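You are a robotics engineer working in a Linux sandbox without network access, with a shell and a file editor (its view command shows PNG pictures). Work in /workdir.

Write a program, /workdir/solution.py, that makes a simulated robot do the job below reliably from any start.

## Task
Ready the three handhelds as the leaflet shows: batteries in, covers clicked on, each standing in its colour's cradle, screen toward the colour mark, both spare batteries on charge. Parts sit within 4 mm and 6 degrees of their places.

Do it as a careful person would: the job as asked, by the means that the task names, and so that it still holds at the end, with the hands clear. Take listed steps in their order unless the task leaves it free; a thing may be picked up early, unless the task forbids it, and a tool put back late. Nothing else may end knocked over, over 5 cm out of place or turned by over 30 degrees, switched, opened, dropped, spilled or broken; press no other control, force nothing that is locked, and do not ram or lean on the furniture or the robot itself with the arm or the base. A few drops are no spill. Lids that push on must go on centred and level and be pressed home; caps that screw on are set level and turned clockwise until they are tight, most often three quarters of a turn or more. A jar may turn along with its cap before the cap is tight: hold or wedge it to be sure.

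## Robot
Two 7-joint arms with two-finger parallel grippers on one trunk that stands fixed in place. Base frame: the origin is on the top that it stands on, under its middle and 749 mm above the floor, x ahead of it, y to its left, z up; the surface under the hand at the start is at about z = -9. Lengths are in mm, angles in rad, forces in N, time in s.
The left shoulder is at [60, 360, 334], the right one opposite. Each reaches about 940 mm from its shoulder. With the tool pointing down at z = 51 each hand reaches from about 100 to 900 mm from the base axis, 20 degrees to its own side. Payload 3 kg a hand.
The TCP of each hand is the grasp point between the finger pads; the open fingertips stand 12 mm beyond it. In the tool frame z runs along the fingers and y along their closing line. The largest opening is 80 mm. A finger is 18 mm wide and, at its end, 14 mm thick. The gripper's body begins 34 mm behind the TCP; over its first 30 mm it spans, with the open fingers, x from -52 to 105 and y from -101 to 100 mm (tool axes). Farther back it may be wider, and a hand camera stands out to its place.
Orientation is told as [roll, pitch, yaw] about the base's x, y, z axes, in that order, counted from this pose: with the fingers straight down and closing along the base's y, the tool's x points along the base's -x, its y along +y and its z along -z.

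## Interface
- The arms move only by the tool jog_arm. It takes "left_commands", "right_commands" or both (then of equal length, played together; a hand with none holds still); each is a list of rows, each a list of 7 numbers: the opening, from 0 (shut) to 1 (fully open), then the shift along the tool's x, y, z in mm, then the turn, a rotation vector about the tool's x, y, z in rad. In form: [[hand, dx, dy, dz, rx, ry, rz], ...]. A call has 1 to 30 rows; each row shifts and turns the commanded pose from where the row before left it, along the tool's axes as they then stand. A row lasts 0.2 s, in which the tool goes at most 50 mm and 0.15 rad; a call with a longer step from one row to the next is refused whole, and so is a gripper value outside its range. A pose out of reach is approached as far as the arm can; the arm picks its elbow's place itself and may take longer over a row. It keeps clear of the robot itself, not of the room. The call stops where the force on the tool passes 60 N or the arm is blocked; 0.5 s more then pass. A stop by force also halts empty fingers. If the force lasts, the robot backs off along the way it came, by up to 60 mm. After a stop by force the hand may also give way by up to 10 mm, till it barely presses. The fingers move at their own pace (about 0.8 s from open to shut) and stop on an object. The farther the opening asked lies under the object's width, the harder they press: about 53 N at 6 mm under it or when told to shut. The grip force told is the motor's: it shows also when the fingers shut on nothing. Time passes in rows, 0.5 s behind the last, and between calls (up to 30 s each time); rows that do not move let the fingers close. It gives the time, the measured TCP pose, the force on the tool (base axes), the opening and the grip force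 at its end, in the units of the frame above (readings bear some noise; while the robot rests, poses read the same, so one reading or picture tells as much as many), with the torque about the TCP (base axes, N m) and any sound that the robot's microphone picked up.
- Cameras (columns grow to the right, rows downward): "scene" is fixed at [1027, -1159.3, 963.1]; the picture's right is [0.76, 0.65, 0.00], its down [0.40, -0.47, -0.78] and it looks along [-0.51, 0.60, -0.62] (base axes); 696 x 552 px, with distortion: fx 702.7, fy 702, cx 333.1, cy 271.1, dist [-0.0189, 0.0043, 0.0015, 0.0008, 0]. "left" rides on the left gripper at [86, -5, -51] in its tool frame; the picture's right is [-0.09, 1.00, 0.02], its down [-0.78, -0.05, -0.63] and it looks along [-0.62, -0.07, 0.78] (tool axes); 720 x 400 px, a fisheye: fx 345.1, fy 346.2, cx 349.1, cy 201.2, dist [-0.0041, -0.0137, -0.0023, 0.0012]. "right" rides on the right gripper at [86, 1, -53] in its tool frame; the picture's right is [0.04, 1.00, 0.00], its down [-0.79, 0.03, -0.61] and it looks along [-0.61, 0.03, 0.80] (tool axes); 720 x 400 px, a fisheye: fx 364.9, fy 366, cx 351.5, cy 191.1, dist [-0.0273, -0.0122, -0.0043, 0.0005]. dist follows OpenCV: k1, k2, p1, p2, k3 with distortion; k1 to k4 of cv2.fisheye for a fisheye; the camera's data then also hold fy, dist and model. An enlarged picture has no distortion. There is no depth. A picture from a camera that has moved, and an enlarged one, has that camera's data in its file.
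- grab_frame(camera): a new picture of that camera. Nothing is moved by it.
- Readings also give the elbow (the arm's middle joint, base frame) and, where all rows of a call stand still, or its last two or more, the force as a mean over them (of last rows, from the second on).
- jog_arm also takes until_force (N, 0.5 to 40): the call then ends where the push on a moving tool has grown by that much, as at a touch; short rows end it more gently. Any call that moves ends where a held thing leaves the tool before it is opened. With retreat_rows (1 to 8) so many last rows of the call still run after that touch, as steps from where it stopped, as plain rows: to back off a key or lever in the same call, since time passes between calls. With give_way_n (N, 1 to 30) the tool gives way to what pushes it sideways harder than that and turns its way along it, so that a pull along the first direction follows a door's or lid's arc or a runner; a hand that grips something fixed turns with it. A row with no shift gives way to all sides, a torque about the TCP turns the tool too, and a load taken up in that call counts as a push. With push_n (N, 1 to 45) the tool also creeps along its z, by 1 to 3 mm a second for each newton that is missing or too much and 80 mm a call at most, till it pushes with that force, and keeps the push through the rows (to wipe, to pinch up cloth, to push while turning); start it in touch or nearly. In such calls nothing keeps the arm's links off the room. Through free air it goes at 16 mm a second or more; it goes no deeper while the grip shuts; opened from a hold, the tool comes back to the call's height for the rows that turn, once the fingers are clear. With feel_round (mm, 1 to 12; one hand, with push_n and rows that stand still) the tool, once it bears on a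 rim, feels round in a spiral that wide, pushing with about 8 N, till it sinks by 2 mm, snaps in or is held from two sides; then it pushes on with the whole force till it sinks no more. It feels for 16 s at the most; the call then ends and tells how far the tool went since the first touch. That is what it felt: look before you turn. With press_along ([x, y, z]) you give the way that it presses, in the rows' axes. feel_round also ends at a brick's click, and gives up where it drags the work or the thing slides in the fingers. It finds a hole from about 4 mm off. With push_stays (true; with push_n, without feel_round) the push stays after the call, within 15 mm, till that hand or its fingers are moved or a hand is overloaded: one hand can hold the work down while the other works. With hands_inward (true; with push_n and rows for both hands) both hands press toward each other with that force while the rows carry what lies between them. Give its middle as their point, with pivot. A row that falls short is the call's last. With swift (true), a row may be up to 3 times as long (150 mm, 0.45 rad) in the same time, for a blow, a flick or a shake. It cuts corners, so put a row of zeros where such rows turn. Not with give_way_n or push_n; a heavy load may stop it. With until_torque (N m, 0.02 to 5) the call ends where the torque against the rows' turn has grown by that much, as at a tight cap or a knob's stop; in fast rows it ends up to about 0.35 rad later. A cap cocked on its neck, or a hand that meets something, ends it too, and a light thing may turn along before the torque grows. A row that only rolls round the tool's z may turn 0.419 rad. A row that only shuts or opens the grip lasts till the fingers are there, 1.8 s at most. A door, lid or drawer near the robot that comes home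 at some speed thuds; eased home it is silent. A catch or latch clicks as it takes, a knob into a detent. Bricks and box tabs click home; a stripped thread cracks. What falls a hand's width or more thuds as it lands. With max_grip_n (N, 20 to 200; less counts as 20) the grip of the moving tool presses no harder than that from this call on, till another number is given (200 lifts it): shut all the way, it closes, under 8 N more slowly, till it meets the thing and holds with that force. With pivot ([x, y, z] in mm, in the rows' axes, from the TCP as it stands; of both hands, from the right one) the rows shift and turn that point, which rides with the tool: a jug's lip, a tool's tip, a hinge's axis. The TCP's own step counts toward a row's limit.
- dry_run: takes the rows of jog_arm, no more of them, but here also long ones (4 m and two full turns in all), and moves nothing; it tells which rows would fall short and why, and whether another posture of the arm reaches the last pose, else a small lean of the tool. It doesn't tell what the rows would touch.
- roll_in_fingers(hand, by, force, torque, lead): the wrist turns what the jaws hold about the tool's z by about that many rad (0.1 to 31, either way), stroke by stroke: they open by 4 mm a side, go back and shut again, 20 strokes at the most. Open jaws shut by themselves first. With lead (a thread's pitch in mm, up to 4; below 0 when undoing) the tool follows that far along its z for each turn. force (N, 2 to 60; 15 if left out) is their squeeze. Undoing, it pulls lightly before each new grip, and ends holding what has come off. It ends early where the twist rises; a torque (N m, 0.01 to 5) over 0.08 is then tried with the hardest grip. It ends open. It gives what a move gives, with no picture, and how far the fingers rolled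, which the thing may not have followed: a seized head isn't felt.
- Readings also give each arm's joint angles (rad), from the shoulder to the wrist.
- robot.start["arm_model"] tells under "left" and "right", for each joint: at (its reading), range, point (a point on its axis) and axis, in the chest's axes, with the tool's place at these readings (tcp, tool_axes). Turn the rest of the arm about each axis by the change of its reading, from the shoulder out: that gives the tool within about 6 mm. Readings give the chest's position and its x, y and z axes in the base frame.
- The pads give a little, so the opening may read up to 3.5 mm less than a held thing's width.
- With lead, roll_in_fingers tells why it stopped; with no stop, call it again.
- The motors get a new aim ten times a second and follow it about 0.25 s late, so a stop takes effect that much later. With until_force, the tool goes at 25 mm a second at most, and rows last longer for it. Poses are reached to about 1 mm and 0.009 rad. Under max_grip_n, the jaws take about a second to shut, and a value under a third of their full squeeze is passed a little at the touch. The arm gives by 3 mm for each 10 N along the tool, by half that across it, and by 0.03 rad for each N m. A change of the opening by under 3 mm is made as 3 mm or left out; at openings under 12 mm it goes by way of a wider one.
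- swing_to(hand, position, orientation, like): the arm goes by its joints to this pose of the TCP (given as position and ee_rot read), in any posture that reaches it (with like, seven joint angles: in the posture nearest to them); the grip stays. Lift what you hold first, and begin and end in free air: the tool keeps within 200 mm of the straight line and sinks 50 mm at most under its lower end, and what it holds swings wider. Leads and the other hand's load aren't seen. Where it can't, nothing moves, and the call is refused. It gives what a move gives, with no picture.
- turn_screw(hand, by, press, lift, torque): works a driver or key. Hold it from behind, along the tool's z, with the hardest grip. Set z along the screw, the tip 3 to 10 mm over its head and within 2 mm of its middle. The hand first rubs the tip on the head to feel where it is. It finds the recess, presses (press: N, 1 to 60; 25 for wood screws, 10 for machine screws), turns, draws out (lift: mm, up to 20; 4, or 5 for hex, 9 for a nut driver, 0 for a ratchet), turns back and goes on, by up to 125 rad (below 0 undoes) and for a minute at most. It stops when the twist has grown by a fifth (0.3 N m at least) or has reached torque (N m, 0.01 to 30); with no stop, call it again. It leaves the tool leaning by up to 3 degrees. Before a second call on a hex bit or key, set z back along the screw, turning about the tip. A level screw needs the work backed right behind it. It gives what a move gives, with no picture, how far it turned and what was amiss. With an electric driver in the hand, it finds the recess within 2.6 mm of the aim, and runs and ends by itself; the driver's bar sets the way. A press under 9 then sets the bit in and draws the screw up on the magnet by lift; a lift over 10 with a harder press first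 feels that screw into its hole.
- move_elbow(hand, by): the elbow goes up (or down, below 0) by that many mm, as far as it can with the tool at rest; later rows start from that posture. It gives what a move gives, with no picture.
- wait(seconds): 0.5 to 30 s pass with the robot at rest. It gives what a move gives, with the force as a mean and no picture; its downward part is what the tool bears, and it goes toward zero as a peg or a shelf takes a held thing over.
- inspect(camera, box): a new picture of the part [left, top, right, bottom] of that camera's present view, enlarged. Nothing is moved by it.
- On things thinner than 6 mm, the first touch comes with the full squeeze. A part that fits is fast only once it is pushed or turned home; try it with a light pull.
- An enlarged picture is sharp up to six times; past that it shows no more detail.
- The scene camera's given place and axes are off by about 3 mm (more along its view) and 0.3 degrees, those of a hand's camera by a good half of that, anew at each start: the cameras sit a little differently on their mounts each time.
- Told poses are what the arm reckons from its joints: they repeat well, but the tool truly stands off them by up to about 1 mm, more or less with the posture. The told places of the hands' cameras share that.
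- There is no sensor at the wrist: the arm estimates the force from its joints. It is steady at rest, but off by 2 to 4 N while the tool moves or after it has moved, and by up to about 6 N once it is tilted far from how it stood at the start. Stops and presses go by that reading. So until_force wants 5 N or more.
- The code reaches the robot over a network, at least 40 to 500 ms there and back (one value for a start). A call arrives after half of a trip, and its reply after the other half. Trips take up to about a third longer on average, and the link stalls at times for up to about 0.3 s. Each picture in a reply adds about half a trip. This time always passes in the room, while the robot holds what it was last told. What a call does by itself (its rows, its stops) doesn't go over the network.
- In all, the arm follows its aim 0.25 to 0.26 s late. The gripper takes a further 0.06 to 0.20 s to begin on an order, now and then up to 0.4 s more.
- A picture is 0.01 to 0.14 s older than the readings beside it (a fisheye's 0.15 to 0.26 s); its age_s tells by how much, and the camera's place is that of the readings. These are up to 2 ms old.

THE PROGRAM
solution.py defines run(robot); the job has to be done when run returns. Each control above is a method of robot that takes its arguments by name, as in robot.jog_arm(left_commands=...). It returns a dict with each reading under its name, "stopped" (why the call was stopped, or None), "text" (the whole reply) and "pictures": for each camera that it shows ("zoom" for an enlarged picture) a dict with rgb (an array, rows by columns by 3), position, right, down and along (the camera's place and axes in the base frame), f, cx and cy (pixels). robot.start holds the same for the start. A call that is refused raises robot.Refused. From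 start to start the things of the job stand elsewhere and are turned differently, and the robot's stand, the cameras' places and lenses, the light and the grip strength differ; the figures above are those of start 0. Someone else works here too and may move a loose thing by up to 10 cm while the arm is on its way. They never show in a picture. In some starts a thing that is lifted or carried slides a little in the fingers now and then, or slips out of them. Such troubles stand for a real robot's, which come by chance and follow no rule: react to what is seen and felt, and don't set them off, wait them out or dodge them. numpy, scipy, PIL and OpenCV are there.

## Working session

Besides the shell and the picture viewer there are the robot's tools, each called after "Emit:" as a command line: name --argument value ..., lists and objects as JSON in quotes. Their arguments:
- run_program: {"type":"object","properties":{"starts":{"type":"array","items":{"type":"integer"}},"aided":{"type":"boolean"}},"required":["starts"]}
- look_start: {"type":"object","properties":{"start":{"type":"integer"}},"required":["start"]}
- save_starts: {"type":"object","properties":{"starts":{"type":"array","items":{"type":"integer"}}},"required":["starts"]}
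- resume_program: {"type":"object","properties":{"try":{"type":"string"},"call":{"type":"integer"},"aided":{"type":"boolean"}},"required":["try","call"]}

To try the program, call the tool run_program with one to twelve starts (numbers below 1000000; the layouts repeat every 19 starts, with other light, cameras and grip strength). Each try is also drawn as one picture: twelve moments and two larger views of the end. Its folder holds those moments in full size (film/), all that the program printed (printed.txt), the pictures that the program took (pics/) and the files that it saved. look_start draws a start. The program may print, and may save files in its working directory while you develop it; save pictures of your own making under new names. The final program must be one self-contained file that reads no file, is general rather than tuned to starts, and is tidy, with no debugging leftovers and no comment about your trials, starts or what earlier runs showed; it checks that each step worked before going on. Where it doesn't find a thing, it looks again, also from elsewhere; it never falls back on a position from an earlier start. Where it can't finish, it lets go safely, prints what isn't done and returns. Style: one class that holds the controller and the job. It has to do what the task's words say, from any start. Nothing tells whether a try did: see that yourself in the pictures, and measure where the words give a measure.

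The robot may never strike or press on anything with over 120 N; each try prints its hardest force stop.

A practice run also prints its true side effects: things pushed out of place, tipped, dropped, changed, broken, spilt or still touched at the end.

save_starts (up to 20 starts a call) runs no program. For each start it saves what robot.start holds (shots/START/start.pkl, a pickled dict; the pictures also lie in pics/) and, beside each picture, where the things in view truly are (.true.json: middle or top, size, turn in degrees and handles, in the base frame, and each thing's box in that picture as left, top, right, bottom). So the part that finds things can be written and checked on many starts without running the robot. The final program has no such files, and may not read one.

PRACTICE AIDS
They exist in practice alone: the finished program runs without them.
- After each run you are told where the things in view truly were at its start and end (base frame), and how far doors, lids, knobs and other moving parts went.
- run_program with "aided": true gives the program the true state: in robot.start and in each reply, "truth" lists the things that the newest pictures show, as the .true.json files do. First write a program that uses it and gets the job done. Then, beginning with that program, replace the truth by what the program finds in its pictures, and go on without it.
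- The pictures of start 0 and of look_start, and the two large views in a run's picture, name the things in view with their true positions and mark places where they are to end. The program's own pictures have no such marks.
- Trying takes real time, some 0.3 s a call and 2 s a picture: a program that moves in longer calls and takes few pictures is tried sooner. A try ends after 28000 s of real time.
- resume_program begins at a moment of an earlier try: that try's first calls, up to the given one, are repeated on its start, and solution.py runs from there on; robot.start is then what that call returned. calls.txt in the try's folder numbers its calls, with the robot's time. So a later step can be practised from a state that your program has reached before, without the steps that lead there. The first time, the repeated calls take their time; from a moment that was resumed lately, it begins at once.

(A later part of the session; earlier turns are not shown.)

View /workdir/dev/a.png

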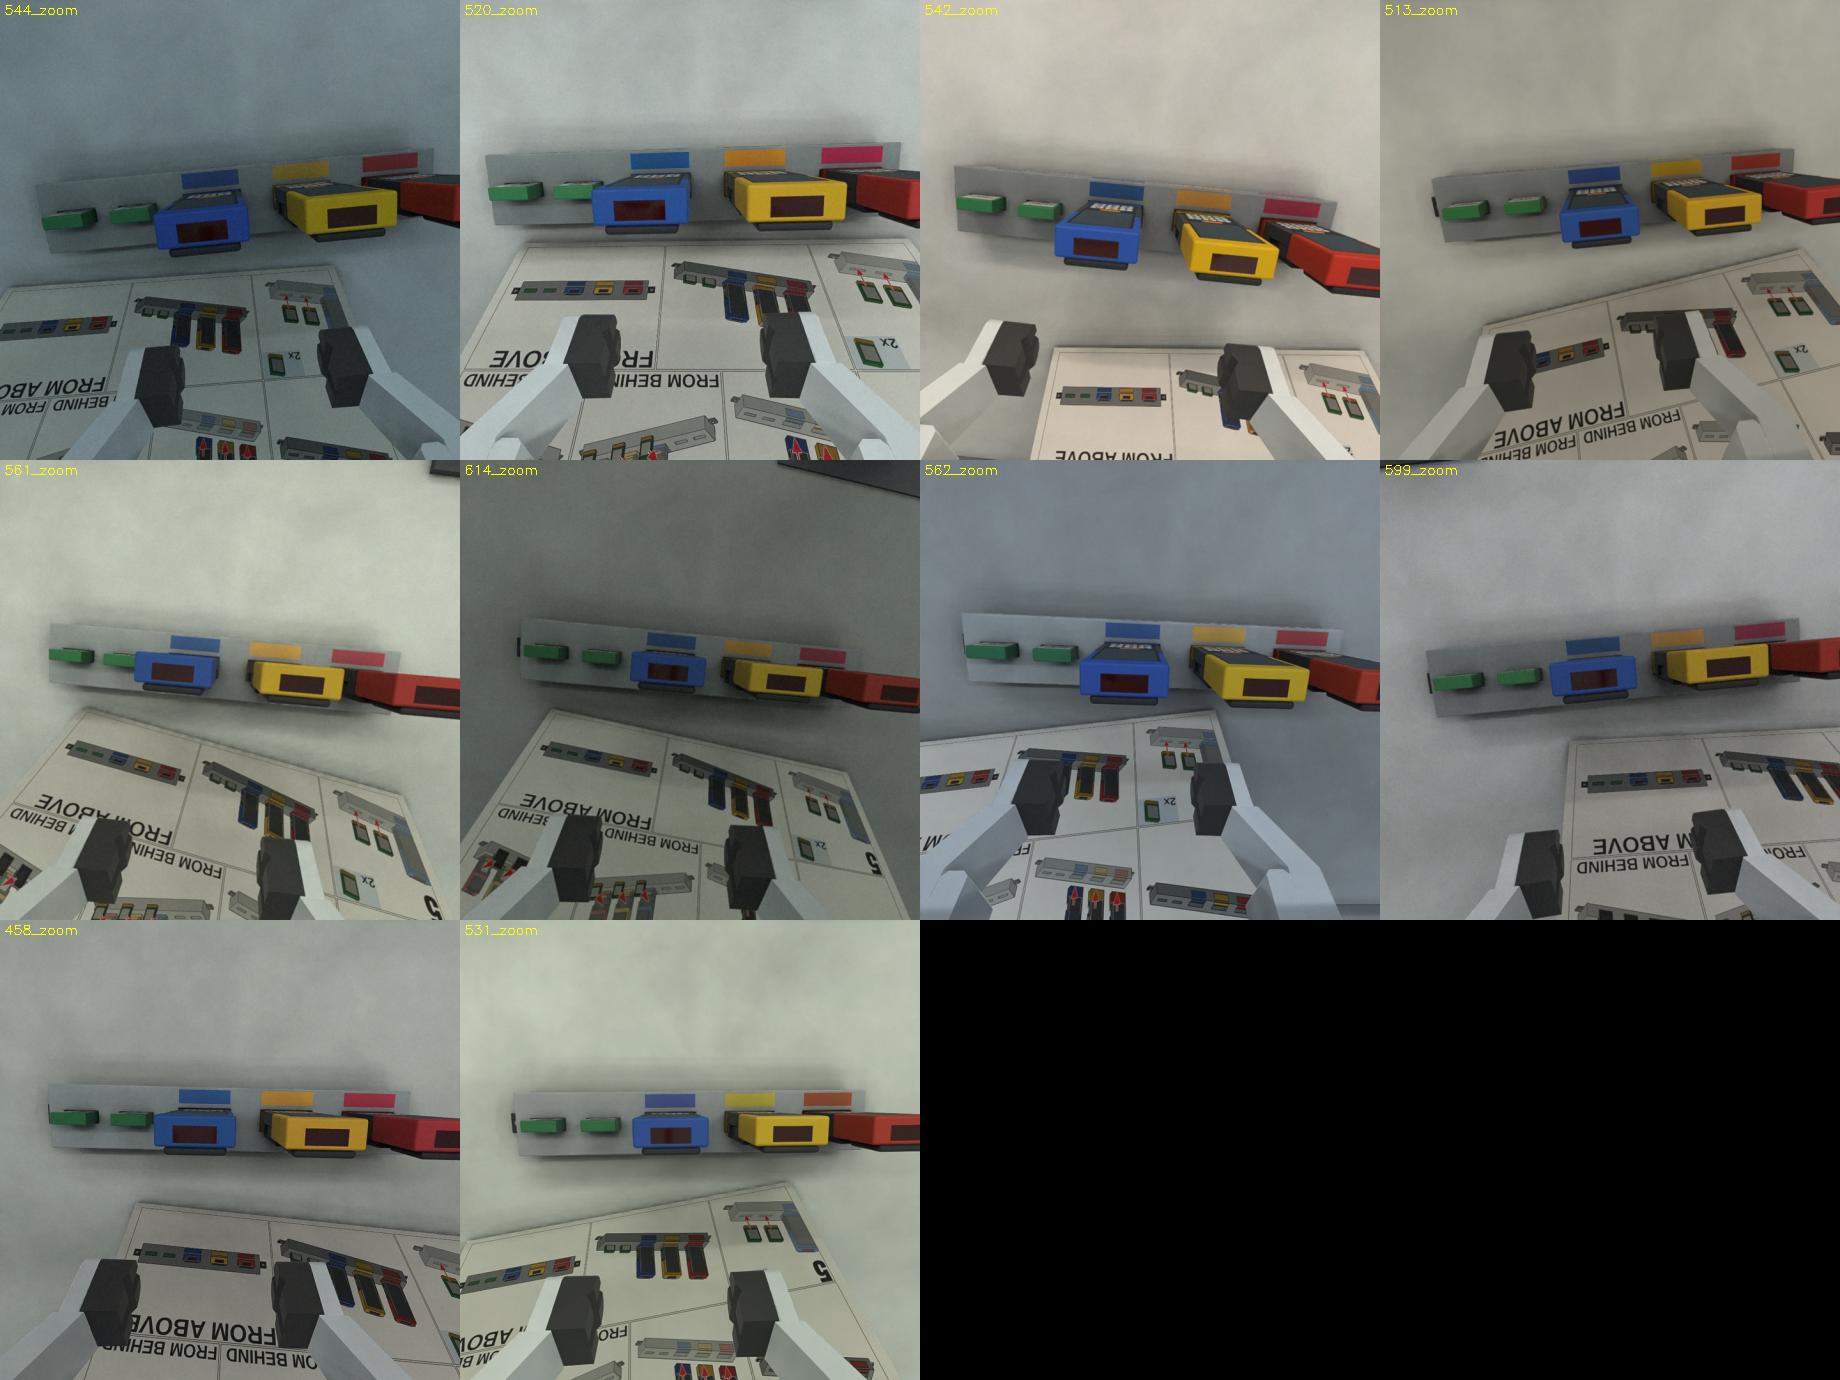

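View /workdir/runs/046_start226/film.png

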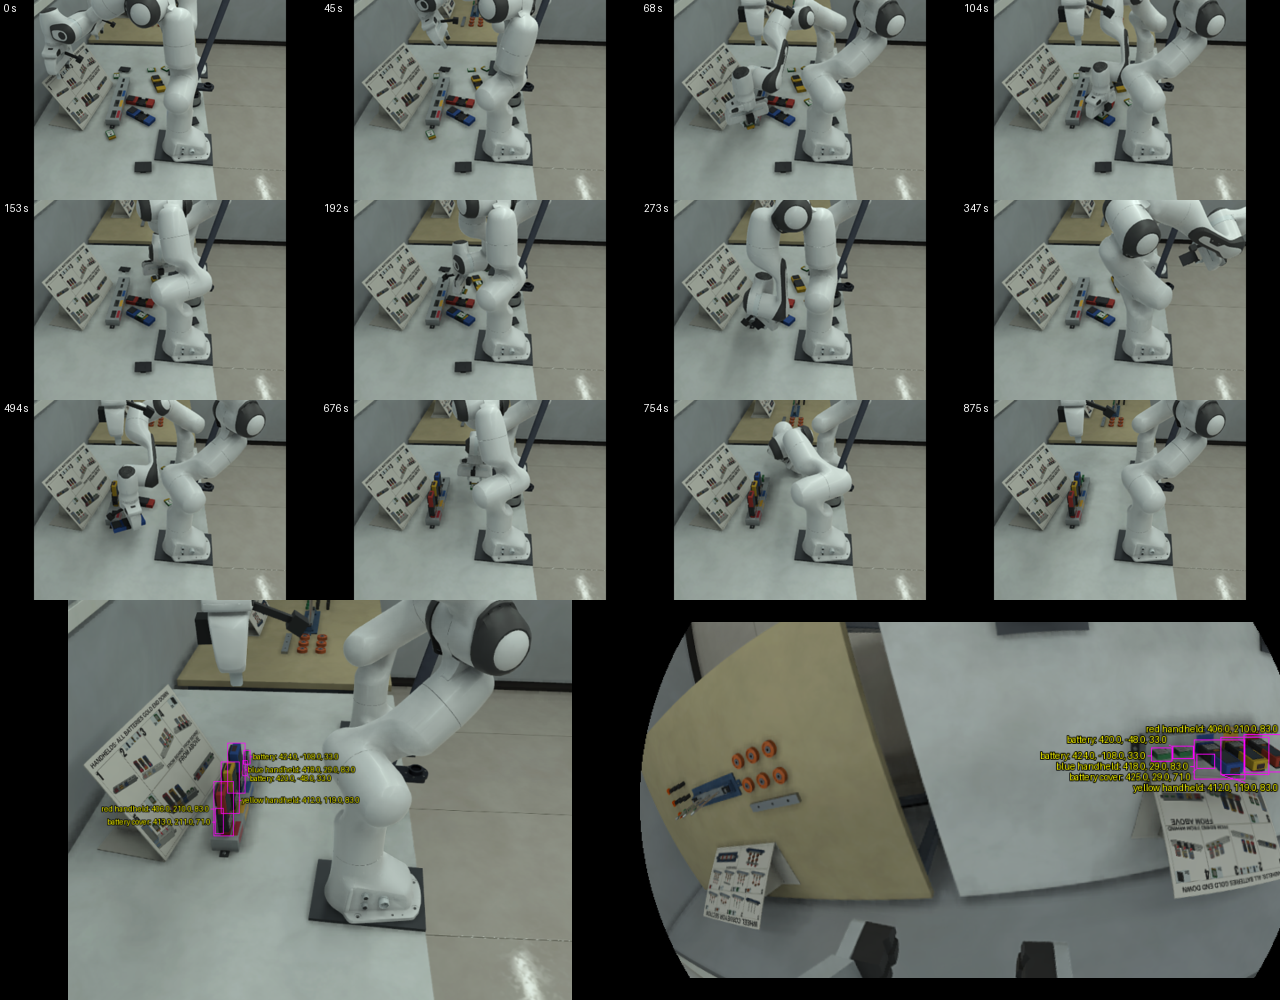

